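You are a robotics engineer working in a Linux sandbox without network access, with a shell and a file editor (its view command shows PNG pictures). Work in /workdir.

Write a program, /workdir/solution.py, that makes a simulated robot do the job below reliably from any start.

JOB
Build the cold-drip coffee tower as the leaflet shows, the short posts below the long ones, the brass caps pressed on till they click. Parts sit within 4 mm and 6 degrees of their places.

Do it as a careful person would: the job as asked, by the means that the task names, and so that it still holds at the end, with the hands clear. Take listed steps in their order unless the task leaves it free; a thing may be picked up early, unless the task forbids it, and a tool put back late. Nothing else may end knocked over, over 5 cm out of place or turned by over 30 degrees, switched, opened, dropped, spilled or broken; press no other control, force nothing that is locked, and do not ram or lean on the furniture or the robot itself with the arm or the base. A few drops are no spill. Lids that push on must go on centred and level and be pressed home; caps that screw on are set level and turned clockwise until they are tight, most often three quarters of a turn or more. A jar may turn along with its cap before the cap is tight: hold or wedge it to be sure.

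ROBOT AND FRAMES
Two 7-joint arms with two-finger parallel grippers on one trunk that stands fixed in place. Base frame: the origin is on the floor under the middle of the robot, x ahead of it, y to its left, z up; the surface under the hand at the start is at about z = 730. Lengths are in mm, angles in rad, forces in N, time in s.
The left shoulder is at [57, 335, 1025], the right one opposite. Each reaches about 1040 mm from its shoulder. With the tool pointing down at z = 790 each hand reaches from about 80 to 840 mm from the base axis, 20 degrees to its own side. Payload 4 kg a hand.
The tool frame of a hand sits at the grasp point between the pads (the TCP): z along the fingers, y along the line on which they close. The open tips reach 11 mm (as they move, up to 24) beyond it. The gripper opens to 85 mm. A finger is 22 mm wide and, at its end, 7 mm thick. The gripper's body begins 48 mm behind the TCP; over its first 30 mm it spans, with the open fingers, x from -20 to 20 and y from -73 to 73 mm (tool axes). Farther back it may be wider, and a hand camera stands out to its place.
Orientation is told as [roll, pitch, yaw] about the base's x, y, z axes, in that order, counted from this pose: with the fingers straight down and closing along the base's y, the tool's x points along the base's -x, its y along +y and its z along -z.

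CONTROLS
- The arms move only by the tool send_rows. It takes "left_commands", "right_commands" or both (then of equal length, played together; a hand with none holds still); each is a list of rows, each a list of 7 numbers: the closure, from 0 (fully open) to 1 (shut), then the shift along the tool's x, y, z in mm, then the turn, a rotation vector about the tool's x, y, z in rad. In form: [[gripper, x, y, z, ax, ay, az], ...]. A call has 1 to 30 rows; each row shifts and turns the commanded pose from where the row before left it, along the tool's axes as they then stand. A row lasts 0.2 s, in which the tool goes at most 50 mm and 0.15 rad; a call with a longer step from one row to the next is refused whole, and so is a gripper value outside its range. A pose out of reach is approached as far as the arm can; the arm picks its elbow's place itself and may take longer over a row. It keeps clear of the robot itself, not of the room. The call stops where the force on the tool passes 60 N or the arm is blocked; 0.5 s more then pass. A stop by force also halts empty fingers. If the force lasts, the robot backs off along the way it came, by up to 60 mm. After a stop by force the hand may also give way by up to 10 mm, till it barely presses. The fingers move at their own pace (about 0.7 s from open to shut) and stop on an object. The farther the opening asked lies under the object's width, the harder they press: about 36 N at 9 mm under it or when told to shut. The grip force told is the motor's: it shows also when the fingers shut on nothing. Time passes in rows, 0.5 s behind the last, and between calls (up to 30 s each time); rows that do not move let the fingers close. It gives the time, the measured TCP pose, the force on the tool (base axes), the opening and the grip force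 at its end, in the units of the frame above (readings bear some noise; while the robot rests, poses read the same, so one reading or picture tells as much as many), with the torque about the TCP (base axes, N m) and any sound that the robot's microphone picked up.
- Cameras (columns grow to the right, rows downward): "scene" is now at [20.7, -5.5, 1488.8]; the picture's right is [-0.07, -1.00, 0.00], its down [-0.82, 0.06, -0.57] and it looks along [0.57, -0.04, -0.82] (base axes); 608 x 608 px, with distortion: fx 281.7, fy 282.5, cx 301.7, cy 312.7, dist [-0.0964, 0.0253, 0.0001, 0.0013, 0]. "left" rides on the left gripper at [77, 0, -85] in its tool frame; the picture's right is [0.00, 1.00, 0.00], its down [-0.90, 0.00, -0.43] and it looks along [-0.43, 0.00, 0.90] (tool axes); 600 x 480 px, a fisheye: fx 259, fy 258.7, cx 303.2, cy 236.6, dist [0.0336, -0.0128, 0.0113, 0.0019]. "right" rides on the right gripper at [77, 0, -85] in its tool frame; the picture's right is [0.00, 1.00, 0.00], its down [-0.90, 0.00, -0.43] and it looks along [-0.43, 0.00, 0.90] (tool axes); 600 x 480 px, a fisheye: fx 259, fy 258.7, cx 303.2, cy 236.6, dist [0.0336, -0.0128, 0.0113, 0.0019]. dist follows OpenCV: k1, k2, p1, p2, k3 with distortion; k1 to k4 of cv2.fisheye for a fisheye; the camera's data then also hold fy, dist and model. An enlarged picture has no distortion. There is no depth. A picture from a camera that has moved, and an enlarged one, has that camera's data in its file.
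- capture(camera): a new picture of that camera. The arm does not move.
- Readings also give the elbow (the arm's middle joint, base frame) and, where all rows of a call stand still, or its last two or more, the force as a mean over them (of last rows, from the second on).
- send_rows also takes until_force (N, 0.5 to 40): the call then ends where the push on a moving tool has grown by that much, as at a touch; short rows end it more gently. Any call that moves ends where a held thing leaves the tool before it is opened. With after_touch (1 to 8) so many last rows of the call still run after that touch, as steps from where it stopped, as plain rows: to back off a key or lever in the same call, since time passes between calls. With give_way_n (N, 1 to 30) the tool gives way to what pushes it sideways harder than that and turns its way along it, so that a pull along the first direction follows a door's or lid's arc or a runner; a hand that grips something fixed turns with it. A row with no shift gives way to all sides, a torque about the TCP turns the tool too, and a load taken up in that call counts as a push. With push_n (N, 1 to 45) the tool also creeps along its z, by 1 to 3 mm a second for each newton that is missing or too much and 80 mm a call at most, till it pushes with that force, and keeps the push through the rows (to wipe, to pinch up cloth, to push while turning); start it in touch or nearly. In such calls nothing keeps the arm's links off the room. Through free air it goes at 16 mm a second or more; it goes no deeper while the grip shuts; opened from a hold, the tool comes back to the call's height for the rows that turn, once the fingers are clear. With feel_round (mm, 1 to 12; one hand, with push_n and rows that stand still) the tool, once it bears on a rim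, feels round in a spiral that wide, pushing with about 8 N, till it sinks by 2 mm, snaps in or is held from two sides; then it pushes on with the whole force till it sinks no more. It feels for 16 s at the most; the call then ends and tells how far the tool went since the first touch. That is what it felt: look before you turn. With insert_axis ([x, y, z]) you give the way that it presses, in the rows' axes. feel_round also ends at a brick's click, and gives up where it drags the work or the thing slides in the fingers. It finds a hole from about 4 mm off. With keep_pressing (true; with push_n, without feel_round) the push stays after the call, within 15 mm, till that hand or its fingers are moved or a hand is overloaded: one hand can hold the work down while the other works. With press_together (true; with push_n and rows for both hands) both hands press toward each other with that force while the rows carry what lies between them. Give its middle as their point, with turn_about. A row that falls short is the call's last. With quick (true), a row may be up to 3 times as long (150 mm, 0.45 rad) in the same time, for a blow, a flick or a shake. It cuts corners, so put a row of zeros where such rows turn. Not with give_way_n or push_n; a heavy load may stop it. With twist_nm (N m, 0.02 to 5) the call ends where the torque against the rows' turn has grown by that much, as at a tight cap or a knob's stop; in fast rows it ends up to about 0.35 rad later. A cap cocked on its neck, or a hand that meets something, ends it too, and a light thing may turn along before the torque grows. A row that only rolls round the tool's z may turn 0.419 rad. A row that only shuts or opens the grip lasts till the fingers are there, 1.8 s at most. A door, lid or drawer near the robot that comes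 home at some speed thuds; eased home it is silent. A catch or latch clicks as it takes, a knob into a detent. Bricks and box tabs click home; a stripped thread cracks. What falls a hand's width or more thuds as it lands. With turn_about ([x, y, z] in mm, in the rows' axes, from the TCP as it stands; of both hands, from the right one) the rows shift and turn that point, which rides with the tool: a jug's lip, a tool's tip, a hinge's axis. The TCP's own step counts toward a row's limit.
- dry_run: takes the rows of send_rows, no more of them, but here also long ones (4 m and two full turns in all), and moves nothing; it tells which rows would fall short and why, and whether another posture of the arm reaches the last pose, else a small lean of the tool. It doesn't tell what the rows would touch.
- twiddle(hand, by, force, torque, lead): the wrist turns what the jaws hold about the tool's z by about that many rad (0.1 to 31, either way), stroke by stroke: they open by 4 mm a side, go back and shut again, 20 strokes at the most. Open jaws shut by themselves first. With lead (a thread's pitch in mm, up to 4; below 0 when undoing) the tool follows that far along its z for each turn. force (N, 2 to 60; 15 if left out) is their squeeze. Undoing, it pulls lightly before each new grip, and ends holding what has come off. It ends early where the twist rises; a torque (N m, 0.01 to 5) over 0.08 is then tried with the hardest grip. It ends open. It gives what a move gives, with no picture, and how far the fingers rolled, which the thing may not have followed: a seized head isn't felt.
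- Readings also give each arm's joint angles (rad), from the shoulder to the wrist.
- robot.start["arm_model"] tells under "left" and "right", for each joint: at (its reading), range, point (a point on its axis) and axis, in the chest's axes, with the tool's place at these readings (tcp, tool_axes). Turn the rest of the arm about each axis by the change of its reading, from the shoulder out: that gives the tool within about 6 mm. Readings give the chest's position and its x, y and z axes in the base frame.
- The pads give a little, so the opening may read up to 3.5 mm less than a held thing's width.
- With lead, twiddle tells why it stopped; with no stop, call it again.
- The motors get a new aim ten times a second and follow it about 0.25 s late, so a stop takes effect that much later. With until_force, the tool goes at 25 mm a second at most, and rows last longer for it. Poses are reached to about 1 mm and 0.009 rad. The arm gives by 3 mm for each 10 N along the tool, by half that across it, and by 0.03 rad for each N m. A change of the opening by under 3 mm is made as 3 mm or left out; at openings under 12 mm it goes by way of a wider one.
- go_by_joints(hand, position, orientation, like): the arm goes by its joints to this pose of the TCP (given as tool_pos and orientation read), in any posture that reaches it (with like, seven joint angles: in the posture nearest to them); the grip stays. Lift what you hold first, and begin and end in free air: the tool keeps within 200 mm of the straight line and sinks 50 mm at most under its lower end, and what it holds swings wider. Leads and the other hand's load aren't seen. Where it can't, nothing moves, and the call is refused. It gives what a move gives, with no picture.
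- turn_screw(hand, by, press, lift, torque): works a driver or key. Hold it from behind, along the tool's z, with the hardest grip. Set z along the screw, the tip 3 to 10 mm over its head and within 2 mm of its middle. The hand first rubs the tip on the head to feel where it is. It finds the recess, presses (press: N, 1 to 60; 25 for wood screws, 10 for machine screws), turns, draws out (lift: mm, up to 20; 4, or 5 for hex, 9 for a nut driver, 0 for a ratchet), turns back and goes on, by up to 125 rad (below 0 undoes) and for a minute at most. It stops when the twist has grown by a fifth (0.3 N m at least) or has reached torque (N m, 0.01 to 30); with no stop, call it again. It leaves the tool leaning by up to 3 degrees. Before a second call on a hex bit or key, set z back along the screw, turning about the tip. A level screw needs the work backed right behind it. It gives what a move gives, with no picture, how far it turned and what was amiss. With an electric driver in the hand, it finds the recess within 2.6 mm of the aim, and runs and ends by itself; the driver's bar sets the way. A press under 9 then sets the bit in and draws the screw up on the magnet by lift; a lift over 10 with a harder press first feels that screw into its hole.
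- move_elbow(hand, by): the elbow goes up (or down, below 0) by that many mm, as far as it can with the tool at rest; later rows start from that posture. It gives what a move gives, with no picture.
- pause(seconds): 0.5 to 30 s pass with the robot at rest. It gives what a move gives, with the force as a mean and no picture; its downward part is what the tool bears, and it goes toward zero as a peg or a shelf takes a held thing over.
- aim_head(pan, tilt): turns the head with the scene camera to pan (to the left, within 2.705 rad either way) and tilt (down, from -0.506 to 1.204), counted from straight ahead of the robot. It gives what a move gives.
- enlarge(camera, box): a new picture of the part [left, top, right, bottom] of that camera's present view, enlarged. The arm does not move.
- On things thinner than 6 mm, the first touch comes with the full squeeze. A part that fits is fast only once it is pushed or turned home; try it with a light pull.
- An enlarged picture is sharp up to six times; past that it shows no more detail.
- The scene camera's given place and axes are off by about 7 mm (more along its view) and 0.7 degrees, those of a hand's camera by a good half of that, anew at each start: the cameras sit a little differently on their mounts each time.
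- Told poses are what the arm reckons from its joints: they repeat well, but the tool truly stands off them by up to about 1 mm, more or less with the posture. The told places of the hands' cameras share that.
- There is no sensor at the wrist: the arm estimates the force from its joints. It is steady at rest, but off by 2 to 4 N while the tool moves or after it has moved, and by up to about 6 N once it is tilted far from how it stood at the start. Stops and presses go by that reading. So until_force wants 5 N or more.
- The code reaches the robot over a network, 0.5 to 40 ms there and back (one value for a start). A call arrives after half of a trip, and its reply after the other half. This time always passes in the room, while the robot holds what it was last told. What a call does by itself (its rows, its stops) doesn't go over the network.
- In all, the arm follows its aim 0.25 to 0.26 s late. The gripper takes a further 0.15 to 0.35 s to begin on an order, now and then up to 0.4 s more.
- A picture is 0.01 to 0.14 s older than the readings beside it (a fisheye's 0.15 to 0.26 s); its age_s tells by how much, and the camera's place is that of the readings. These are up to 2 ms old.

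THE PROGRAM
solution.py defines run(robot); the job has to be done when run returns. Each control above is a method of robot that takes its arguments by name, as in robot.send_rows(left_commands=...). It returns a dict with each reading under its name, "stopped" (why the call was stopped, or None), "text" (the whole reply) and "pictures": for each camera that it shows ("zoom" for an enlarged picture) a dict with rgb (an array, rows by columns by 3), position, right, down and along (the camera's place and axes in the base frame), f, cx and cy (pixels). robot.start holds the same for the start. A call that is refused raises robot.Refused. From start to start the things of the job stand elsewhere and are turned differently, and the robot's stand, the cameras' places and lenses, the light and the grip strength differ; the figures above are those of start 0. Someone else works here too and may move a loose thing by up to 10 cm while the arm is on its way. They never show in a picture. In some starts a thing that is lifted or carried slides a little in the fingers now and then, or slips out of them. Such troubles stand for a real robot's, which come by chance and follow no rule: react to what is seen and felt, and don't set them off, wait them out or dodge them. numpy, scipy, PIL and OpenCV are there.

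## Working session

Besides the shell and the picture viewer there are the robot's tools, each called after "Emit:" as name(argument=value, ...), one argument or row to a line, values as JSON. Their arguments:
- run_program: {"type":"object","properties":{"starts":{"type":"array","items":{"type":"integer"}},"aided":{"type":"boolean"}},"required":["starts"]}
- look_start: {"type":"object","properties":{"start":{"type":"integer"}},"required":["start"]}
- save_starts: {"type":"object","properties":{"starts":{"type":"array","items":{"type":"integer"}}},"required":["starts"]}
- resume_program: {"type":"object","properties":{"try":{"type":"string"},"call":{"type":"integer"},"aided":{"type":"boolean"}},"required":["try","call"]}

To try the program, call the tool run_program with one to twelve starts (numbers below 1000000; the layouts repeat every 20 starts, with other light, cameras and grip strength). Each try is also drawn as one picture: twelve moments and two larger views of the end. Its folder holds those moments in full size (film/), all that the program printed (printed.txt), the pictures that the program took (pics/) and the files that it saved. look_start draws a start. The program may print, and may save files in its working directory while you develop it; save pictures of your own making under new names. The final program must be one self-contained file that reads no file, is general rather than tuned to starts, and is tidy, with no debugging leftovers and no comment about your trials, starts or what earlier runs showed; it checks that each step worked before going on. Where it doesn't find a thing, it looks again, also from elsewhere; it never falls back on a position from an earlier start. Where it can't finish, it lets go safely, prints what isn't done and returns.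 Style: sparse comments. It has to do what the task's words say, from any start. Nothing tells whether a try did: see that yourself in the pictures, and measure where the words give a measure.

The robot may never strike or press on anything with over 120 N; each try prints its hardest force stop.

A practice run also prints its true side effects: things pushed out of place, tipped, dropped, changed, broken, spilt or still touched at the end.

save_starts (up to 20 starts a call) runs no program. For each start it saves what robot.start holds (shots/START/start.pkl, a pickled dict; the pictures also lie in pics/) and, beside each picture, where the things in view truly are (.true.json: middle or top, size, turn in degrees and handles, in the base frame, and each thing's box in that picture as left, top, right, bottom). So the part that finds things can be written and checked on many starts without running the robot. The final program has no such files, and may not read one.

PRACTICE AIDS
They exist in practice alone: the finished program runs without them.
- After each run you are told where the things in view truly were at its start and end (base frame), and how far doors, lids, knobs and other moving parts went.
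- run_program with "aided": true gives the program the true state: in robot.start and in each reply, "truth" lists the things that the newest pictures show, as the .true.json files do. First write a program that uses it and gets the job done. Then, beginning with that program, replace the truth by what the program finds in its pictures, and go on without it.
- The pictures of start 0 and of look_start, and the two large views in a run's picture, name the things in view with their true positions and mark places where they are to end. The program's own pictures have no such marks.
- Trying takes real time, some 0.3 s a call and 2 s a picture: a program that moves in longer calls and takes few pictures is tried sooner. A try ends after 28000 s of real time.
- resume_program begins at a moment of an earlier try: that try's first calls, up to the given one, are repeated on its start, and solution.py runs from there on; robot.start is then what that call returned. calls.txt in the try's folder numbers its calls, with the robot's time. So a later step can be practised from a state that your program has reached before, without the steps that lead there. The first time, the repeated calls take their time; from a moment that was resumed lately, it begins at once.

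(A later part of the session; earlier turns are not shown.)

```bash
cd /workdir && cat src/7_planning.py src/8_surveying.py
```

```text
# ---------------------------------------------------------------- choosing a grasp

@dataclass(eq=False)
class Grip:
    width: float
    height: float           # of the grasp point on the part's axis
    depth: float            # how far the finger tips reach past that point
    leans: tuple            # angles in degrees between the fingers and the axis
    spare: float = 7        # room on each side of the open fingers
    offset: float = 0       # of the grasp point along the line of closing
    cost: float = 0

    @property
    def opening(self):
        return min(self.width + 2 * self.spare, FULL_GAP)

    def tool(self, lean, spin):
        """The tool's pose in the part's frame."""
        return pose([0, self.offset, self.height], leaning(0, np.radians(lean), spin)) \
            @ pose([0, 0, self.depth - tip_reach(self.width)])


GRIPS = {
    SHORT_POST: [Grip(20, 82, 14, (20, 30, 40, 60, 75)), Grip(20, 75, 5, (70, 60), cost=8)],
    LONG_POST: [Grip(20, 118, 14, (20, 30, 40, 60, 75)), Grip(20, 105, 5, (70, 60), cost=8)],
    CARAFE: [Grip(68, 24, 10, (55, 65, 45)), Grip(47.5, 80, 10, (30, 20, 45, 60, 90), cost=5)],
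    CYLINDER: [Grip(54, 70, 14, (35, 25, 45, 60, 75))],
    FILTER: [Grip(14, 78, 7, (20, 10, 30, 45), spare=6), Grip(14, 78, 2, (60, 75), spare=6, cost=12)],
    VALVE: [Grip(52, 42, 6, (25, 35, 15, 45), spare=6), Grip(52, 46, 5, (60,), spare=6, cost=8)],
    FLASK: [Grip(71, 56, 10, (60, 70, 80)), Grip(43, 108, 6, (35, 45, 25, 60), cost=5)],
    STOPPER: [Grip(14, 25, 4.5, (30, 20, 40), spare=6), Grip(50, 12, 5, (45, 60, 75), cost=8)],
    CAP: [Grip(19, 16.5, 5, (70, 80, 60), spare=6)],
    SHELF: [Grip(68, 1 + 11 * np.sin(np.radians(lean)), 0, (lean,), spare=9, offset=offset, cost=lean / 5)
            for lean in (0, 6, 12, 18, 24, 30) for offset in (-51, 51)],
}
# Where else the fingers can close on a part that only has to be moved on the table: widths and heights.
WAISTS = {
    SHORT_POST: [(20, h) for h in (12, 35, 60, 88)], LONG_POST: [(20, h) for h in (12, 45, 75, 100, 128)],
    CARAFE: [(68, 14), (68, 24), (47.5, 80)], CYLINDER: [(54, h) for h in (25, 50, 75)],
    FILTER: [(14, 78), (46, 2)], VALVE: [(52, 37), (52, 43), (38, 25)], FLASK: [(71, 46), (71, 58), (43, 106)],
    STOPPER: [(50, 11), (14, 25), (37, 2)], CAP: [(19, 9), (19, 15)], SHELF: [],
}
SPINS = np.arange(24) * np.pi / 12
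LOOK_BACK, LEAVE_BACK, LIFT, HOVER = 80.0, 60.0, 60.0, 22.0
DETOUR_COST = 12


def fits_round(shape, grip, lean):
    """Whether the hand can come in and close so without meeting the part elsewhere."""
    solid, tools = Obstacles(cylinders=[(pose(), *c) for c in shape.hull]), np.array([grip.tool(lean, spin) for spin in (0, np.pi)])
    way_in = np.concatenate([backed(tools, distance) for distance in (0, 15, 30, 45)])
    return solid.hand_clearance(way_in, hand_balls(grip.opening)).min() > 1.5 \
        and solid.hand_clearance(tools, hand_balls(grip.width)).min() > -1.5


@cache
def grips_for(shape, final):
    """The grips that put a part on the tower, or else all that can move it."""
    grips = list(GRIPS[shape])
    for width, height in () if final else WAISTS[shape]:
        for depth, cost in ((3 + width / 9, 5), (1, 11)):
            grip = Grip(width, height, depth, (), cost=cost + abs(height - shape.height / 2) / 12)
            grips += [replace(grip, leans=(lean,)) for lean in range(15, 180, 15) if fits_round(shape, grip, lean)]
    return grips + [replace(grip, spare=3, cost=grip.cost + 10) for grip in grips if not shape.flat]


@dataclass
class Seat:
    """Where a part is to go: its pose there, how deep it goes in, and the parts that take it."""
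    frame: np.ndarray
    depth: float
    takers: list
    mouth: np.ndarray       # points on the rims or pins that it has to meet
    cost: float = 0

    def holds(self, part, slack):
        return np.linalg.norm((part.frame - self.frame)[:3, 3]) < slack and part.frame[2, 2] > 0.99


@dataclass
class Plan:
    cost: float
    taking_cost: float
    arm: Arm
    grip: Grip
    on_part: np.ndarray     # the tool's pose in the part's frame
    posture: np.ndarray     # for the look before the grasp
    seat: Seat = None


def backed(tool, distance):
    return tool @ pose([0, 0, -distance])


def crowding(obstacles, paths, balls, least=2.0):
    """A cost for how near the hand comes to things along each path."""
    room = obstacles.hand_clearance(paths, balls).min(-1)
    return np.where(room > least, 12 * np.maximum(0, 1 - room / 22) ** 2, np.inf)


def path_costs(arm, paths, balls, obstacles, allowed=True):
    """The cost and first posture for each path of tool poses."""
    cost, q = np.where(allowed, np.zeros(len(paths)), np.inf), np.zeros((len(paths), 7))
    some = np.flatnonzero(cost < np.inf)
    if len(some):
        cost[some], postures = arm.postures(paths[some][:, [0, len(paths[0]) // 2, -1]], obstacles)
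        q[some], some = postures[:, 0], some[cost[some] < np.inf]
    if len(some):
        cost[some] += crowding(obstacles, paths[some], balls)
    return cost, q


def clears_table(tools, grip):
    tips = np.array([(x, y, tip_reach(grip.width)) for x in (-11, 11) for y in (-grip.opening / 2 - 6, grip.opening / 2 + 6)])
    rest = hand_balls(grip.opening)[PAD_BALLS:]
    return (carry(tools, tips)[..., 2].min(-1) > TABLE_Z + 0.6) \
        & ((carry(tools, rest[:, :3])[..., 2] - rest[:, 3]).min(-1) > TABLE_Z + 5)


def taking(arm, part, grip, on_part):
    """Costs and first postures for taking a part with the tool at these poses on it."""
    tools = part.frame @ on_part
    paths = np.stack([backed(tools, LOOK_BACK), backed(tools, LOOK_BACK / 3), tools,
                      raised(tools, LIFT / 3), raised(tools, LIFT)], 1)
    return path_costs(arm, paths, hand_balls(grip.opening), arm.obstacles(part, top=False), clears_table(tools, grip))


def placing(arm, part, grip, hold, seat):
    """Costs, first postures and the part's spins for all ways to set a part so held on its seat."""
    spins = SPINS[::8] if part.shape is SHELF else SPINS
    tools = seat.frame @ spun(spins) @ inverse(hold)
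    paths = np.stack([raised(tools, seat.depth + HOVER), raised(tools, seat.depth / 2), tools,
                      backed(tools, LEAVE_BACK / 3), backed(tools, LEAVE_BACK)], 1)
    obstacles = arm.obstacles(part, *[taker for taker, _ in seat.takers if taker.shape is not BASE], top=False)
    return *path_costs(arm, paths, hand_balls(grip.opening), obstacles, clears_table(raised(tools, 2), grip)), spins


def ways_to_take(arms, part, final, attempt=0):
    """Plans without a seat, the best one for each grip; failed attempts shuffle their costs."""
    plans, rng = [], np.random.default_rng(attempt)
    for arm, grip in product(arms, grips_for(part.shape, final)):
        across = max(0, -arm.side * part.frame[1, 3]) / 60
        for (rank, lean), spin in product(enumerate(grip.leans), (np.pi,) if part.shape is CAP and final else (np.pi, 0)):
            on_part = spun(SPINS) @ grip.tool(lean, spin)
            first, q = taking(arm, part, grip, on_part)
            cost = first + grip.cost + rank + across + 6 * (spin == 0) + 3 * attempt * rng.random(len(SPINS))
            alike = [np.arange(k, len(SPINS), 8) for k in range(8)] if part.shape is SHELF else [np.arange(len(SPINS))]
            for k in [some[cost[some].argmin()] for some in alike if cost[some].min() < np.inf]:
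                plans.append(Plan(cost[k], first[k], arm, grip, on_part[k], q[k]))
    return plans


def best_plan(ways, part, seats, limit=np.inf):
    """The cheapest way to take a part and set it on one of the seats, if there is one under the limit."""
    best = None
    for way, seat in sorted(product(ways, seats), key=lambda pair: pair[0].cost + pair[1].cost):
        if way.cost + seat.cost + 2 > limit:
            break
        cost = way.cost + seat.cost + placing(way.arm, part, way.grip, inverse(way.on_part), seat)[0].min()
        if cost < limit:
            best, limit = replace(way, cost=cost, seat=seat), cost
    return best


def table_seat(frame, cost=0):
    return Seat(frame, 34, [], frame[None, :3, 3], cost)


def spare_seats(room, part):
    """Roomy spots on the table for a part, best standing, or else with its top toward the robot."""
    frame, (deep, wide) = room.table
    spots = carry(frame, np.array([(x, y, 0) for x in np.arange(80 - deep, -40, 20) for y in np.arange(130 - wide, wide - 80, 20)]))
    space = room.obstacles(part, top=False).distance(spots + 15 * UP) - part.shape.radius
    worth = np.minimum(space, 80) - np.abs(spots[:, 0] - 540) / 10 - np.abs(np.abs(spots[:, 1]) - 230) / 15 \
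        + np.minimum(np.linalg.norm(spots - room.base.frame[:3, 3], axis=1), 260) / 5
    best = [np.where(side * spots[:, 1] > 0, worth, -999).argmax() for side in (1, -1)]
    best = sorted([k for k in best if space[k] > 15], key=lambda k: -worth[k])
    rests = resting_poses(part.shape)[part.shape is CAP:] + ([tipped(part.shape, 1.45)] if part.shape in (VALVE, STOPPER) else [])
    return [table_seat(shifted(spun(np.pi + yaw) @ rest, spots[k]), 4 * tilt_of(rest) + 4 * abs(yaw) + rank)
            for rest in rests[:1 if part.shape.flat else None] for yaw in ((0, 1.4, -1.4) if is_lying(rest) else (0,))
            for rank, k in enumerate(best)]


def onward_cost(arms, part, spare, seat):
    """What it would cost to bring a part from a spare seat to its own."""
    frame, part.frame = part.frame, spare.frame
    plan = best_plan(ways_to_take(arms, part, True), part, [seat])
    part.frame = frame
    return plan.cost if plan else 60 + 20 * tilt_of(spare.frame) + 200 * (np.abs(frame - spare.frame).max() < 25)


def plan_move(arms, part, seat, attempt=0):
    """The best way to bring a part to its seat, or else, or if it has none, to a spare one."""
    plan = seat and best_plan(ways_to_take(arms, part, True, attempt), part, [seat])
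    if not plan or plan.cost > DETOUR_COST + 18:
        ways, spares = ways_to_take(arms, part, False, attempt), spare_seats(arms[0].room, part)
        for spare in spares if ways and seat else ():
            spare.cost += DETOUR_COST + onward_cost(arms, part, spare, seat)
        plan = best_plan(ways, part, spares, plan.cost if plan else np.inf) or plan
    if not plan:
        raise Cornered(f'no hand can take the {part.shape.name} there')
    return plan


def blocking(arms, part, seat):
    """The loose neighbour that has to go before a cornered part can be taken."""
    loose = [p for p in arms[0].room.standing(part)
             if p.shape is not BASE and not p.built and np.linalg.norm(p.middle - part.middle) < 110 + p.shape.size]
    loose.sort(key=lambda p: np.linalg.norm(p.middle - part.middle) - p.shape.size)
    try:
        for neighbour in loose[:4]:
            neighbour.lost = True
            with suppress(Cornered):
                plan_move(arms, part, seat)
                return neighbour
    finally:
        for neighbour in loose:
            neighbour.lost = False
    raise Cornered(f'no hand can take the {part.shape.name} there')


def peeking(arm, goal, seat, posture):
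    """A tool pose near the one over the seat from which the camera sees the seat past the held part."""
    over, radius = raised(goal, seat.depth + HOVER) @ inverse(arm.hold), arm.load.shape.radius
    shifts = np.array([turn(2, way) @ [far * (radius + 12), 0, high] for way in SPINS[::2]
                       for far in (0.4, 0.8, 1.3, 1.8) for high in (0, 40)])
    tools, balls, obstacles = shifted(over, shifts), arm.balls(), arm.obstacles()
    seen = np.array([in_sight((tool @ arm.mount)[:3, 3], seat.mouth, moved_balls(tool, balls)).mean() for tool in tools])
    paths = np.stack([tools, shifted(over, shifts / 2)], 1)
    cost, q = arm.postures(paths, obstacles, near=posture)
    cost += crowding(obstacles, paths, balls, least=5) / 2 + np.linalg.norm(shifts, axis=1) / 15 - 25 * seen
    return (tools[cost.argmin()], q[cost.argmin(), 0]) if cost.min() < np.inf else (over, posture)


# ---------------------------------------------------------------- surveying

# The views of the base that calibrate a hand's camera: change of heading, lean, spin, distance.
CALIBRATION_VIEWS = [(0, 0.55, 1, 230), (0, 0.35, 1, 130), (0, 0.3, 0.5, 150), (0, 0.3, 1.5, 150), (-0.6, 0.65, 1, 150)]
HAND_CAMERA_SIGMAS = np.array([3, 3, 6, 0.006, 0.006, 0.006])
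SCENE_CAMERA_SIGMAS = 2.3 * HAND_CAMERA_SIGMAS


class Surveyor:
    """Calibrates the cameras and keeps the room's contents up to date."""

    def __init__(self, link, room, arms):
        self.link, self.room, self.arms = link, room, arms
        self.scene_fix, self.overview = np.zeros(6), None

    def scene_view(self):
        """The whole table with the arms out of the way, joined from enlargements by the head's camera."""
        for arm in self.arms:
            arm.park()
        self.link.call('aim_head', pan=0, tilt=0.92)
        time.sleep(0.5)
        self.overview = self.link.capture('scene')
        whole = View(self.overview, self.scene_fix)
        if self.room.table is None:
            self.room.furnish(whole)
        frame, (deep, wide) = self.room.table
        corners = [(x, y, z) for x in (-deep, 0.7 * deep) for y in (-wide, wide) for z in (0, 60)]
        pixels = whole.project(carry(frame, np.array(corners)))
        size, low, high = 0.44 * whole.picture['f'], pixels.min(0) - 4, pixels.max(0) + 4
        u, v = (np.linspace(a + size / 2, b - size / 2, int((b - a) / (0.92 * size)) + 1) for a, b in zip(low, high))
        return View(stitch([self.link.enlarge('scene', np.array([a, b]), size) for a in u for b in v]), self.scene_fix)

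    @staticmethod
    def face(arm, target, swing, lean, spin, distance, clearance=45):
        """Points the hand at a target from a distance, or from higher up if need be; tells whether it could."""
        x, y = target[:2] - [59, arm.side * 335]
        axes = leaning(np.arctan2(y, x) + arm.side * swing, lean, spin * np.pi)
        tools, obstacles = raised(backed(pose(target, axes), distance), np.arange(0, 150, 15.0)), arm.obstacles()
        cost, q = arm.postures(tools[:, None], obstacles)
        usable = (cost < 12) & (obstacles.hand_clearance(tools, arm.balls()) > clearance)
        if usable.any():
            arm.travel(q[usable.argmax(), 0])
        return usable.any()

    def calibrate_hand(self, arm):
        """Finds how the hand's camera sits from views of the base and the shelves, and gives the parts so measured."""
        room, base, sightings = self.room, self.room.base, []
        for stance in CALIBRATION_VIEWS:
            if not self.face(arm, base.frame[:3, 3] + 40 * UP, *stance, clearance=45 if sightings else 75):
                continue
            for part in room.standing():
                if part.shape.flat and unit(part.middle - arm.tool[:3, 3]) @ (arm.tool @ arm.mount)[:3, 2] > 0.55:
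                    known = any(part is s[1] for s in sightings)
                    view = arm.look(surround(part, 15 if known else 35), settle=part is base)
                    frame, fit = (settle if known else locate)(part, view, 15 if known else 40, room.standing(part),
                                                                 (3, 3, 3, 0.01, 0.01, 0.05))
                    if fit > 0.6:
                        part.frame = part.frame if known else pose([*frame[:2, 3], TABLE_Z], turn(2, yaw_of(frame)))
                        sightings.append((view, part, frame))
                    elif part is base and sum(s[1] is base for s in sightings) < 3:
                        raise Trouble('the base is not where it was')
        if sum(s[1] is base for s in sightings) < 3:
            raise Trouble(f'the {arm.name} camera did not get enough views of the base')
        fix, frames, error = calibrate(sightings, HAND_CAMERA_SIGMAS, 10)
        if error > 0.5:
            raise Trouble(f'the views of the {arm.name} camera do not agree')
        arm.fix, arm.calibrated = fix, True
        for part, frame in frames.items():
            room.put(part, frame)
        return list(frames)

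    def calibrate_scene(self, anchors, first_frames):
        """Finds how the head's camera sits from parts that a hand has measured, and takes stock afresh."""
        room, view, sightings = self.room, self.scene_view(), []
        for part in anchors:
            seen, fit = settle(Part(part.shape, first_frames[part]), view, 3, [], (3, 3, 0, 0, 0, 0.05))
            if fit > 0.4:
                sightings.append((view, part, seen @ spun(THIRD * np.round(yaw_of(inverse(seen) @ part.frame) / THIRD))))
        if sightings:
            self.scene_fix = calibrate(sightings, SCENE_CAMERA_SIGMAS, 0.01)[0]
        for part in room.standing(*anchors):
            part.frame, part.lost = None, True
        room.furnish(View(self.overview, self.scene_fix))
        room.take_stock(View(view.picture, self.scene_fix))

    def get_ready(self):
        left, right = self.arms
        self.find_base()
        if not left.calibrated:
            first_frames = {part: part.frame for part in self.room.standing()}
            self.calibrate_scene(self.calibrate_hand(left), first_frames)
        self.calibrate_hand(right)

    def survey(self, wanted):
        """Looks the table over again, and through the hands' cameras while a wanted part stays lost."""
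        self.room.hunches = {}
        self.room.take_stock(self.scene_view())
        frame, (deep, wide) = self.room.table
        spots = list(carry(frame, np.array([(x * deep, y * wide, 0) for x in (-0.6, 0.1) for y in (-0.65, 0, 0.65)])))
        spots = [p.middle * [1, 1, 0] + TABLE_Z * UP for p in wanted if p.lost and p.frame is not None] + spots
        for spot in spots:
            for arm in sorted(self.arms, key=lambda arm: -arm.side * spot[1]):
                if any(p.lost for p in wanted) and not arm.load and self.face(arm, spot, 0, 0.6, 1, 270, clearance=75):
                    self.room.take_stock(arm.look())

    def find_base(self):
        self.survey([self.room.base])
        if self.room.base.lost:
            raise Trouble('the base is nowhere to be seen')

    def hunt(self, part):
        """Searches for a lost part; where no view shows it plainly, looks closely at the likeliest spot."""
        self.survey([part])
        if part.lost and part in self.room.hunches:
            self.room.put(part, self.room.hunches[part][1], rough=True)
            with suppress(Trouble):
                self.inspect(part)

    def vantages(self, part):
        """Costs, arms, postures and lines of sight for the places from which a hand can look at a part."""
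        axes = np.array([leaning(heading, lean) for heading in SPINS[::2] for lean in (0.2, 0.6, 0.9, 1.15)])
        tools = np.concatenate([backed(pose(part.middle, axes), distance + part.shape.size) for distance in (85, 160)])
        probes, others = carry(part.frame, part.shape.balls()[:, :3]), self.room.standing(part)
        for arm in self.arms:
            obstacles, eyes = arm.obstacles(), (tools @ arm.mount)[:, :3, 3]
            cost, q = arm.postures(tools[:, None], obstacles)
            cost[obstacles.hand_clearance(tools, hand_balls(FULL_GAP)) < 35] = np.inf
            for k in np.flatnonzero(cost < 14):
                covered = hidden(probes[::1 + len(probes) // 20], eyes[k], others).mean()
                yield cost[k] + 30 * covered + np.linalg.norm(eyes[k] - part.middle) / 40, arm, q[k, 0], unit(eyes[k] - part.middle)

    def inspect(self, part):
        """Measures a roughly known part in close views from three sides."""
        options, views, sights = list(self.vantages(part)), [], []
        frame_points = part.middle + (part.shape.size + 35) * np.vstack([np.eye(3), -np.eye(3)])

        def burden(option):
            cost, arm, posture, sight = option
            return cost + 1.5 * np.abs(posture - arm.q).max() + sum(60 * max(0, 0.8 - np.linalg.norm(sight - s)) for s in sights)

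        for _ in range(3 if options else 0):
            _, arm, posture, sight = min(options, key=burden)
            arm.travel(posture)
            arm.open_to(FULL_GAP)
            views.append(arm.look(frame_points))
            sights.append(sight)
        others = self.room.standing(part)
        self.room.confirm(part, *pin_down(part, views, others, self.room.obstacles(part)) if views else (None, 0))

    def measure_base(self):
        """Finds the base, and with it the tower, in a close view by an empty hand."""
        base, tower = self.room.base, self.room.tower()
        others = [p for p in self.room.standing(base) if not (p.built and p.shape is SHORT_POST)]
        for arm in [arm for arm in self.arms if not arm.load]:
            for lean, distance in ((0.8, 200), (1.05, 230), (0.55, 230)):
                if self.face(arm, base.frame[:3, 3] + 40 * UP, 0, lean, 1, distance):
                    frame, fit = locate(tower, arm.look(surround(tower, 35)), 30, others)
                    if fit > 0.5:
                        return self.room.put(base, frame)
        raise Trouble('the base is not where it was')
```

```bash
cd /workdir && cat src/9_building.py; cat ev.sh lg.sh; cat t18.py; cat ed.py
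```

```text
# ---------------------------------------------------------------- building

@dataclass
class Step:
    shape: Shape
    height: float           # of the part's foot over the table
    depth: float            # how far it goes into or over what takes it
    takers: list            # the steps whose parts take it; BASE for the base
    post: int = None        # which of the three post places it has


STEPS = [Step(CARAFE, 20, 4, [BASE]), *[Step(SHORT_POST, 20, 18, [BASE], k) for k in range(3)],
         Step(SHELF, 120, 28, [1, 2, 3]), Step(CYLINDER, 120, 12, [4]), Step(FILTER, 137, 73, [5]),
         *[Step(LONG_POST, 132, 16, [1 + k], k) for k in range(3)],
         Step(SHELF, 272, 28, [7, 8, 9]), *[Step(CAP, 284, 16, [7 + k], k) for k in range(3)],
         Step(VALVE, 252, 32, [10]), Step(FLASK, 288, 12, [14]), Step(STOPPER, 390, 8, [15])]
ATTEMPTS = 10
# Where a part that sticks is tried next: ahead of the hand and to its left.
PROBES = [(0, 0), (2, 0), (-2, 0), (0, 2), (0, -2), (4, 0), (-4, 0), (2.5, 2.5), (2.5, -2.5), (-2.5, 2.5), (-2.5, -2.5)]


class Builder:
    def __init__(self, robot):
        self.link, self.room = Link(robot), Room()
        self.arms = left, right = [Arm(self.link, name, self.room) for name in ('left', 'right')]
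        left.other, right.other = right, left
        self.surveyor = Surveyor(self.link, self.room, self.arms)
        self.built, self.post_places, self.origin = {BASE: self.room.base}, None, []
        self.done = 0

    # ---- taking

    def approach(self, part, seat, attempt):
        """Brings a hand before the part, measures the part from there and gives the plan that holds."""
        if part.rough:
            self.surveyor.inspect(part)
        for _ in range(4):
            plan, planned = plan_move(self.arms, part, seat, attempt), part.frame
            arm = plan.arm
            arm.travel(plan.posture)
            arm.open_to(plan.grip.opening)
            self.room.confirm(part, *locate(part, arm.look(surround(part, 25)), 20, self.room.standing(part)))
            if np.linalg.norm(rotation_between(planned, part.frame)) < 0.25 \
                    and taking(arm, part, plan.grip, plan.on_part[None])[0][0] < plan.taking_cost + 5:
                return plan
        raise Trouble(f'the {part.shape.name} looks different from each side')

    def take(self, part, plan):
        """Grips the part before the hand and lifts it."""
        arm, grip = plan.arm, plan.grip
        try:
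            arm.move(backed(part.frame @ plan.on_part, 25))
            self.room.confirm(part, *settle(part, arm.look(surround(part, 8)), 3, self.room.standing(part)))
            if not arm.glide(part.frame @ plan.on_part, 6, until_force=8):
                raise Trouble(f'the hand met something on its way to the {part.shape.name}')
            arm.open_to(0)
            view = arm.look(surround(part, 8))
            if abs(arm.gap - grip.width) > 6:
                raise Trouble(f'the fingers did not close on the {part.shape.name}')
            gripped = inverse(view.tool) @ settle(part, view, 3, [], (1.5, 1.5, 0, 0.005, 0.005, 0.03), (-0.04, 0, 0.04))[0]
            arm.load, arm.grip, arm.hold = part, grip, gripped
            self.origin = [] if part.taken else [table_seat(part.frame)]
            part.held = part.taken = True
            arm.move(raised(arm.aim, LIFT), 8)
            self.check_hold(arm, arm.look(surround(part, 12, arm.tool @ arm.hold)))
        except Trouble:
            if not arm.load:
                part.rough = True
                arm.open_to(grip.opening)
                arm.glide(backed(arm.aim, LEAVE_BACK))
            raise

    def fetch(self, part, seat, attempt):
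        """Takes a part for its seat, unless it is on it; if need be, moves a neighbour or turns the part round first."""
        for _ in range(5):
            try:
                plan = self.approach(part, seat, attempt)
            except Cornered:
                part.rough = True
                self.set_aside(blocking(self.arms, part, seat), attempt)
                continue
            if seat.holds(part, 4):
                return plan.arm
            self.take(part, plan)
            if plan.seat is seat:
                return plan.arm
            self.put_down(plan.arm, [plan.seat])
        raise Trouble(f'the {part.shape.name} cannot be taken so that it goes on its seat')

    def set_aside(self, part, attempt):
        plan = self.approach(part, None, attempt)
        self.take(part, plan)
        self.put_down(plan.arm, [plan.seat])

    def check_hold(self, arm, view):
        """Measures how the part sits in the fingers; tells whether it has slid."""
        shape, believed, closing = arm.load.shape, view.tool @ arm.hold, view.tool[:3, 1]
        pinch = carry(view.tool, UP[None] * (tip_reach(arm.gap) - arm.grip.depth))[0]
        level = pose(pinch, turn(2, np.arctan2(-closing[0], closing[1])))
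        in_pads, twist = level_grid(14, 1)[:, [0, 2, 1]] @ level[:3, :3].T, 0.02 * shape.flat
        tilts = level @ pose(axes=turn(1, np.arange(-6, 7) * 0.04)) @ inverse(level) @ believed
        slides = [([believed], np.outer(np.arange(15), -UP), (0, 0.5, 2, 0, 0, 0), 0.05),
                  ([believed], in_pads, (2, 0.5, 2, 0.005, 0.01, twist), 0.1),
                  (tilts, in_pads, (2, 0.5, 2, 0.01, 0.04, twist), 0.15)]
        others = self.room.standing()
        fits = [(believed, rate(shape, believed, [view], others))]
        for frames, shifts, sigmas, doubt in slides:
            frame, fit = refine(shape, search(shape, frames, shifts, view, 1, others)[0], [view], sigmas, level, others)
            fits.append((frame, fit - doubt))
        frame = best_fit(fits)[0]
        arm.hold = inverse(view.tool) @ frame
        return np.abs(carry(frame - believed, shape.balls()[:, :3])).max() > 2

    # ---- setting down

    def aim_at(self, arm, view, goal, seat):
        """The goal, moved by as much as the view shows the takers to stand off their places."""
        held, offsets, missed = Part(arm.load.shape, view.tool @ arm.hold), [], False
        for taker, nominal in seat.takers:
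            others = [*self.room.standing(taker), held]
            if len(outline(taker.shape, taker.frame, view, others)[0]) >= 30:
                frame, fit = settle(taker, view, 5, others, (1, 1, 0, 0, 0, 0.01))
                if fit < 0.6 * taker.shape.convincing:
                    missed = True
                else:
                    taker.frame = frame
                    offsets.append(frame[:3, 3] - nominal[:3, 3] if len(seat.takers) > 1
                                   else (frame @ inverse(nominal) @ goal - goal)[:3, 3])
        if missed and not offsets:
            raise Trouble(f'the seat of the {held.shape.name} is not where it was')
        return shifted(goal, np.mean(offsets, 0) * [1, 1, 0]) if offsets else goal

    def line_up(self, arm, seat):
        """Holds the part just over its seat; gives the pose that it is to reach and by how much the arm misses its aim."""
        part = arm.load
        for _ in range(4):
            cost, q, spins = placing(arm, part, arm.grip, arm.hold, seat)
            k = (cost + 0.5 * np.abs(q - arm.q).max(1)).argmin()
            if not np.isfinite(cost[k]):
                break
            goal = seat.frame @ spun(spins[k])
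            tool, posture = peeking(arm, goal, seat, q[k])
            arm.travel(posture, tool)
            view = arm.look(np.vstack([surround(part, 6, arm.tool @ arm.hold), *[seat.mouth + d for d in level_grid(20, 20)]]))
            if self.check_hold(arm, view):
                continue
            goal = self.aim_at(arm, view, goal, seat)
            arm.move(raised(goal, seat.depth + HOVER) @ inverse(arm.hold))
            arm.jump(raised(goal, seat.depth + 8) @ inverse(arm.hold), arm.q)
            view = arm.look(surround(part, 10, arm.tool @ arm.hold))
            if not self.check_hold(arm, view):
                return goal, (view.tool @ arm.hold - goal)[:3, 3] * [1, 1, 0]
            arm.move(raised(arm.aim, HOVER))
        raise Trouble(f'the {part.shape.name} does not sit in the fingers as it should')

    def lower(self, arm, seat, goal, miss):
        """Lowers the held part, trying again a little to the side where it sticks; tells whether it is seated."""
        heading = turn(2, np.arctan2(arm.aim[1, 2], arm.aim[0, 2]))
        for probe in PROBES:
            tool = shifted(goal, heading @ [*probe, 0] - 0.7 * miss) @ inverse(arm.hold)
            arm.jump(raised(tool, seat.depth + 4), arm.q)
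            arm.glide(raised(tool, -6), 4, until_force=12)
            arm.relax()
            view = arm.look(surround(arm.load, 10, arm.tool @ arm.hold))
            slid = self.check_hold(arm, view)
            height_left = (view.tool @ arm.hold - goal)[2, 3]
            if height_left < min(4, 0.6 * seat.depth):
                return True
            arm.glide(raised(arm.aim, seat.depth + 10 - height_left), 8)
            if slid:
                return False
        raise Trouble(f'the {arm.load.shape.name} stuck on the way to its seat')

    def set_down(self, arm, seat):
        """Sets the held part on its seat and lets go."""
        part = arm.load
        for _ in range(3):
            goal, miss = self.line_up(arm, seat)
            if self.lower(arm, seat, goal, miss):
                part.frame, part.held, arm.load = goal, False, None
                return arm.open_to(arm.grip.opening)
        raise Trouble(f'the {part.shape.name} keeps sliding in the fingers')

    def withdraw(self, arm, part):
        """Backs the hand away from a part that it has let go, and checks that the part stays."""
        arm.glide(backed(arm.aim, LEAVE_BACK), 10)
        view, others = arm.look(surround(part, 10)), self.room.standing(part)
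        frame, fit = refine(part.shape, part.frame, [view], (1, 1, 0, 0, 0, 0.01 * part.shape.flat), others=others)
        self.room.confirm(part, frame, 2 * fit)

    def press_home(self, arm, cap):
        """Presses on a cap with the side of the shut fingers till it clicks."""
        axes, start = arm.aim[:3, :3], arm.aim
        side = -axes[:, 0] * np.sign(axes[2, 0])
        on_top = pose(cap.frame[:3, 3] + (CAP.height + 0.5) * UP - 11 * side - (tip_reach(0) - 14) * axes[:, 2], axes)
        arm.move(raised(start, CAP.height + 4))
        arm.opening = 0
        arm.move(raised(on_top, 6), 4)
        for force in (30, 40):
            if not self.has_clicked():
                arm.glide(raised(on_top, -force), 2.5, until_force=force)
                arm.relax()
        arm.glide(raised(on_top, 10))
        arm.glide(backed(arm.aim, LEAVE_BACK), 10)
        if not self.has_clicked():
            raise Trouble('the cap did not click')

    def has_clicked(self):
        sounds = [sound for sound in self.link.heard if sound in ('snap', 'click', 'pop')]
        return bool(sounds) and sounds[-1] != 'pop'

    def put_down(self, arm, seats):
        """Sets the load on the first of these seats that the hand can reach, or else on a spare one."""
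        part = arm.load
        for seat in seats + sorted(spare_seats(self.room, part), key=lambda seat: seat.cost):
            if placing(arm, part, arm.grip, arm.hold, seat)[0].min() < np.inf:
                self.set_down(arm, seat)
                part.rough = is_lying(seat.frame)
                return arm.glide(backed(arm.aim, LEAVE_BACK), 10)
        raise Trouble(f'there is no seat for the {part.shape.name}')

    def lay_down(self, arm):
        """Lowers a load onto a free spot, however it sits in the fingers, and lets go there."""
        part, balls = arm.load, moved_balls(arm.hold, arm.load.shape.balls())
        tools = np.array([pose(seat.frame[:3, 3] * [1, 1, 0], leaning(heading, lean, spin)) for seat in spare_seats(self.room, part)
                          for heading in SPINS[::2] for lean in (0, 0.4, 0.8, 1.1) for spin in (np.pi, 0)]).reshape(-1, 4, 4)
        tools = raised(tools, TABLE_Z + 30 - (carry(tools, balls[:, :3])[..., 2] - balls[:, 3]).min(-1))
        cost, q = path_costs(arm, np.stack([tools, raised(tools, -30)], 1), hand_balls(FULL_GAP), arm.obstacles())
        cost += carry(tools @ arm.hold, UP[None] * part.shape.height / 2)[:, 0, 2]
        if not np.isfinite(cost).any():
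            raise Trouble(f'there is no room to put the {part.shape.name} down')
        arm.travel(q[cost.argmin()])
        arm.glide(raised(arm.aim, -50), 4, until_force=8)
        arm.relax()
        part.frame, part.held, part.lost, arm.load = arm.tool @ arm.hold, False, True, None
        arm.open_to(arm.gap + 14)
        arm.glide(backed(arm.aim, LEAVE_BACK), 10)

    def put_back(self):
        """Sets what a hand holds where it came from, or else on a free spot of the table."""
        for arm, seats in product(self.arms, (self.origin, [])):
            with suppress(Trouble):
                if arm.load:
                    self.put_down(arm, seats)
        for arm in self.arms:
            if arm.load:
                self.lay_down(arm)

    # ---- the steps

    def nominal(self, number):
        """Where a step's part belongs, given the base as it now stands."""
        if number is BASE:
            return self.room.base.frame
        step = STEPS[number]
        return self.room.base.frame @ pose(UP * step.height + (0 if step.post is None else self.post_places[step.post]))

    def seat_for(self, number):
        step, frame = STEPS[number], self.nominal(number)
        on_pins = step.shape is SHELF or step.post is not None
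        rim = circle(5 if on_pins else step.shape.hull[0][0], step.depth, 8)[0]
        mouth = np.vstack([rim + place for place in POST_PLACES]) if step.shape is SHELF else rim
        return Seat(frame, step.depth, [(self.built[k], self.nominal(k)) for k in step.takers], carry(frame, mouth))

    def choose(self, shape, seat, attempt):
        """A loose part of this shape: one on the seat, else one that was dropped, else the farthest."""
        loose = [p for p in self.room.parts if p.shape is shape and not p.built]
        for part in [p for p in loose if p.lost and (p.taken or all(other.lost for other in loose))][:1]:
            self.surveyor.hunt(part)
        found = sorted([p for p in loose if not p.lost], key=lambda p: (not p.taken, -p.frame[0, 3]))
        if not found:
            raise Trouble(f'the {shape.name} is nowhere to be seen')
        return next((p for p in found if seat.holds(p, 15)), found[attempt // 3 % len(found)])

    def do_step(self, number, attempt):
        if attempt:
            self.recover()
        seat = self.seat_for(number)
        part = self.choose(STEPS[number].shape, seat, attempt)
        arm = self.fetch(part, seat, attempt)
        try:
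            if arm.load:
                self.link.heard = []
                self.set_down(arm, seat)
            (self.press_home if part.shape is CAP else self.withdraw)(arm, part)
        except Trouble:
            if part.lost and apart(part.frame, seat.frame) < 15:
                self.room.put(part, seat.frame, rough=True)
            raise
        part.built, self.built[number] = True, part

    def recover(self):
        """Lets things come to rest, frees the hands and looks at the table and the tower again."""
        self.link.call('pause', seconds=1.5)
        base, was_holding = self.room.base.frame, any(arm.load for arm in self.arms)
        self.put_back()
        self.surveyor.find_base()
        if was_holding or self.room.base.frame is not base:
            self.surveyor.measure_base()

    def get_ready(self, attempt):
        for arm in self.arms if self.room.table is None else ():
            arm.jump(forward(arm.side, arm.rest)[0], arm.rest)
        self.surveyor.get_ready()
        self.post_places = POST_PLACES[np.argsort(-carry(self.room.base.frame, POST_PLACES)[:, 0])]
        if any(part.lost for part in self.room.parts):
            with suppress(Trouble):
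                self.surveyor.survey(self.room.parts)

    def build(self):
        persist(self.get_ready)
        while self.done < len(STEPS):
            persist(partial(self.do_step, self.done))
            self.done += 1

    def stand_clear(self):
        """Puts back what a hand still holds and takes the hands away."""
        for action in (self.put_back, *[arm.park for arm in self.arms]):
            with suppress(Trouble):
                action()


def persist(action):
    """Tries an action till it works, telling it how many attempts have failed."""
    for attempt in range(ATTEMPTS):
        try:
            return action(attempt)
        except Trouble as trouble:
            print(f'Trouble: {trouble}.')
    raise Trouble(f'{ATTEMPTS} attempts at a step failed')


def run(robot):
    builder = Builder(robot)
    try:
        builder.build()
        print('The tower is built.')
    except Trouble as trouble:
        print(f'Stopped: {trouble}. Not in place:', ', '.join(step.shape.name for step in STEPS[builder.done:]))
    builder.stand_clear()
#!/bin/bash
# ev.sh RUN... : events
for r in "$@"; do echo "== $r"; grep -E "^!!|^END|SLID|TRUE new|STOCK|Error|STOP [^t]|STOP the [^f]" runs/$r/log.txt | grep -v "STOCK .*s \[\]" | grep -v "STOCK .s \['drip valve[^,]*\]$" | sed 's/  */ /g; s/\[ /[/g; s/\. / /g; s/\.\]/]/g; s/{.*//' | cut -c1-150; done
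#!/bin/bash
# lg.sh RUN FROM TO : compact log between two call numbers
awk -v a=$2 -v b=$3 '{ if (match($0,/#[0-9]+/)) n=substr($0,RSTART+1,RLENGTH-1)+0; if (n>=a && n<=b) print }' runs/$1/log.txt | grep -v "STOCK .s \[\]" | sed 's/STOP the force on the tool changed.*/TOUCH/; s/  */ /g; s/\[ /[/g; s/\. / /g; s/\.\]/]/g; s/-0 /0 /g; s/-0\]/0]/g; s/ t[0-9]* / /' | cut -c1-${4:-170}
"""table of drops: where they landed, what followed"""
import re,sys
from show import *
for r in sys.argv[1:]:
    L=open(rundir(r)+'/log.txt').read().split('\n');V=views(r);ns=sorted(V);print('==',r)
    for i,l in enumerate(L):
        m=re.match(r'!! DROP (\d+) (.*) \[(.*)\]',l)
        if not m: continue
        n=int(m[1]);p=np.array(m[3].split(),float)
        sc=[k for k in ns if V[k]['arm']=='scene']
        a=V[[k for k in ns if k<=n][-1]]['truth'];bn=[k for k in sc if k>n][0];b=V[bn]['truth']
        prev=[t for k in ns if k<=n for t in V[k]['truth']][-400:]
        new=[t for t in b if not any(u['name']==t['name'] and np.linalg.norm(np.subtract(u['centre'],t['centre']))<2.5 and abs(u['tilt']-t['tilt'])<3 for u in prev)]
        out=[];
        for l2 in L[i+3:]:
            if l2.startswith('!! DROP'): break
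            if 'GAVE UP' in l2: out.append('GAVEUP');break
            if 'Trouble' in l2 and 'slipped' not in l2: out.append(' '.join(l2.split()[-4:])[:14])
            if 'SEATED' in l2 and not out: out.append('ok');break
        print(n,m[2].split()[-1] if 'post' not in m[2] else m[2][0]+'post','z%d'%(p[2]-730),'->',bn,'; '.join('%s %s t%d d%d'%(t['name'].split()[-1],np.int32(t['centre']).tolist(),t['tilt'],np.linalg.norm(t['centre'][:2]-p[:2])) for t in new if t['name']!='brass cap' or m[2]=='brass cap'),'|',','.join(dict.fromkeys(out)))
def edit(p,pairs):
    s=open(p).read()
    for a,b in pairs:
        if isinstance(a,tuple):
            i=s.index(a[0]);j=s.index(a[1],i) if a[1] else len(s);s=s[:i]+b+s[j:]
        else:
            assert a in s,(p,a);s=s.replace(a,b)
    open(p,'w').write(s)
```

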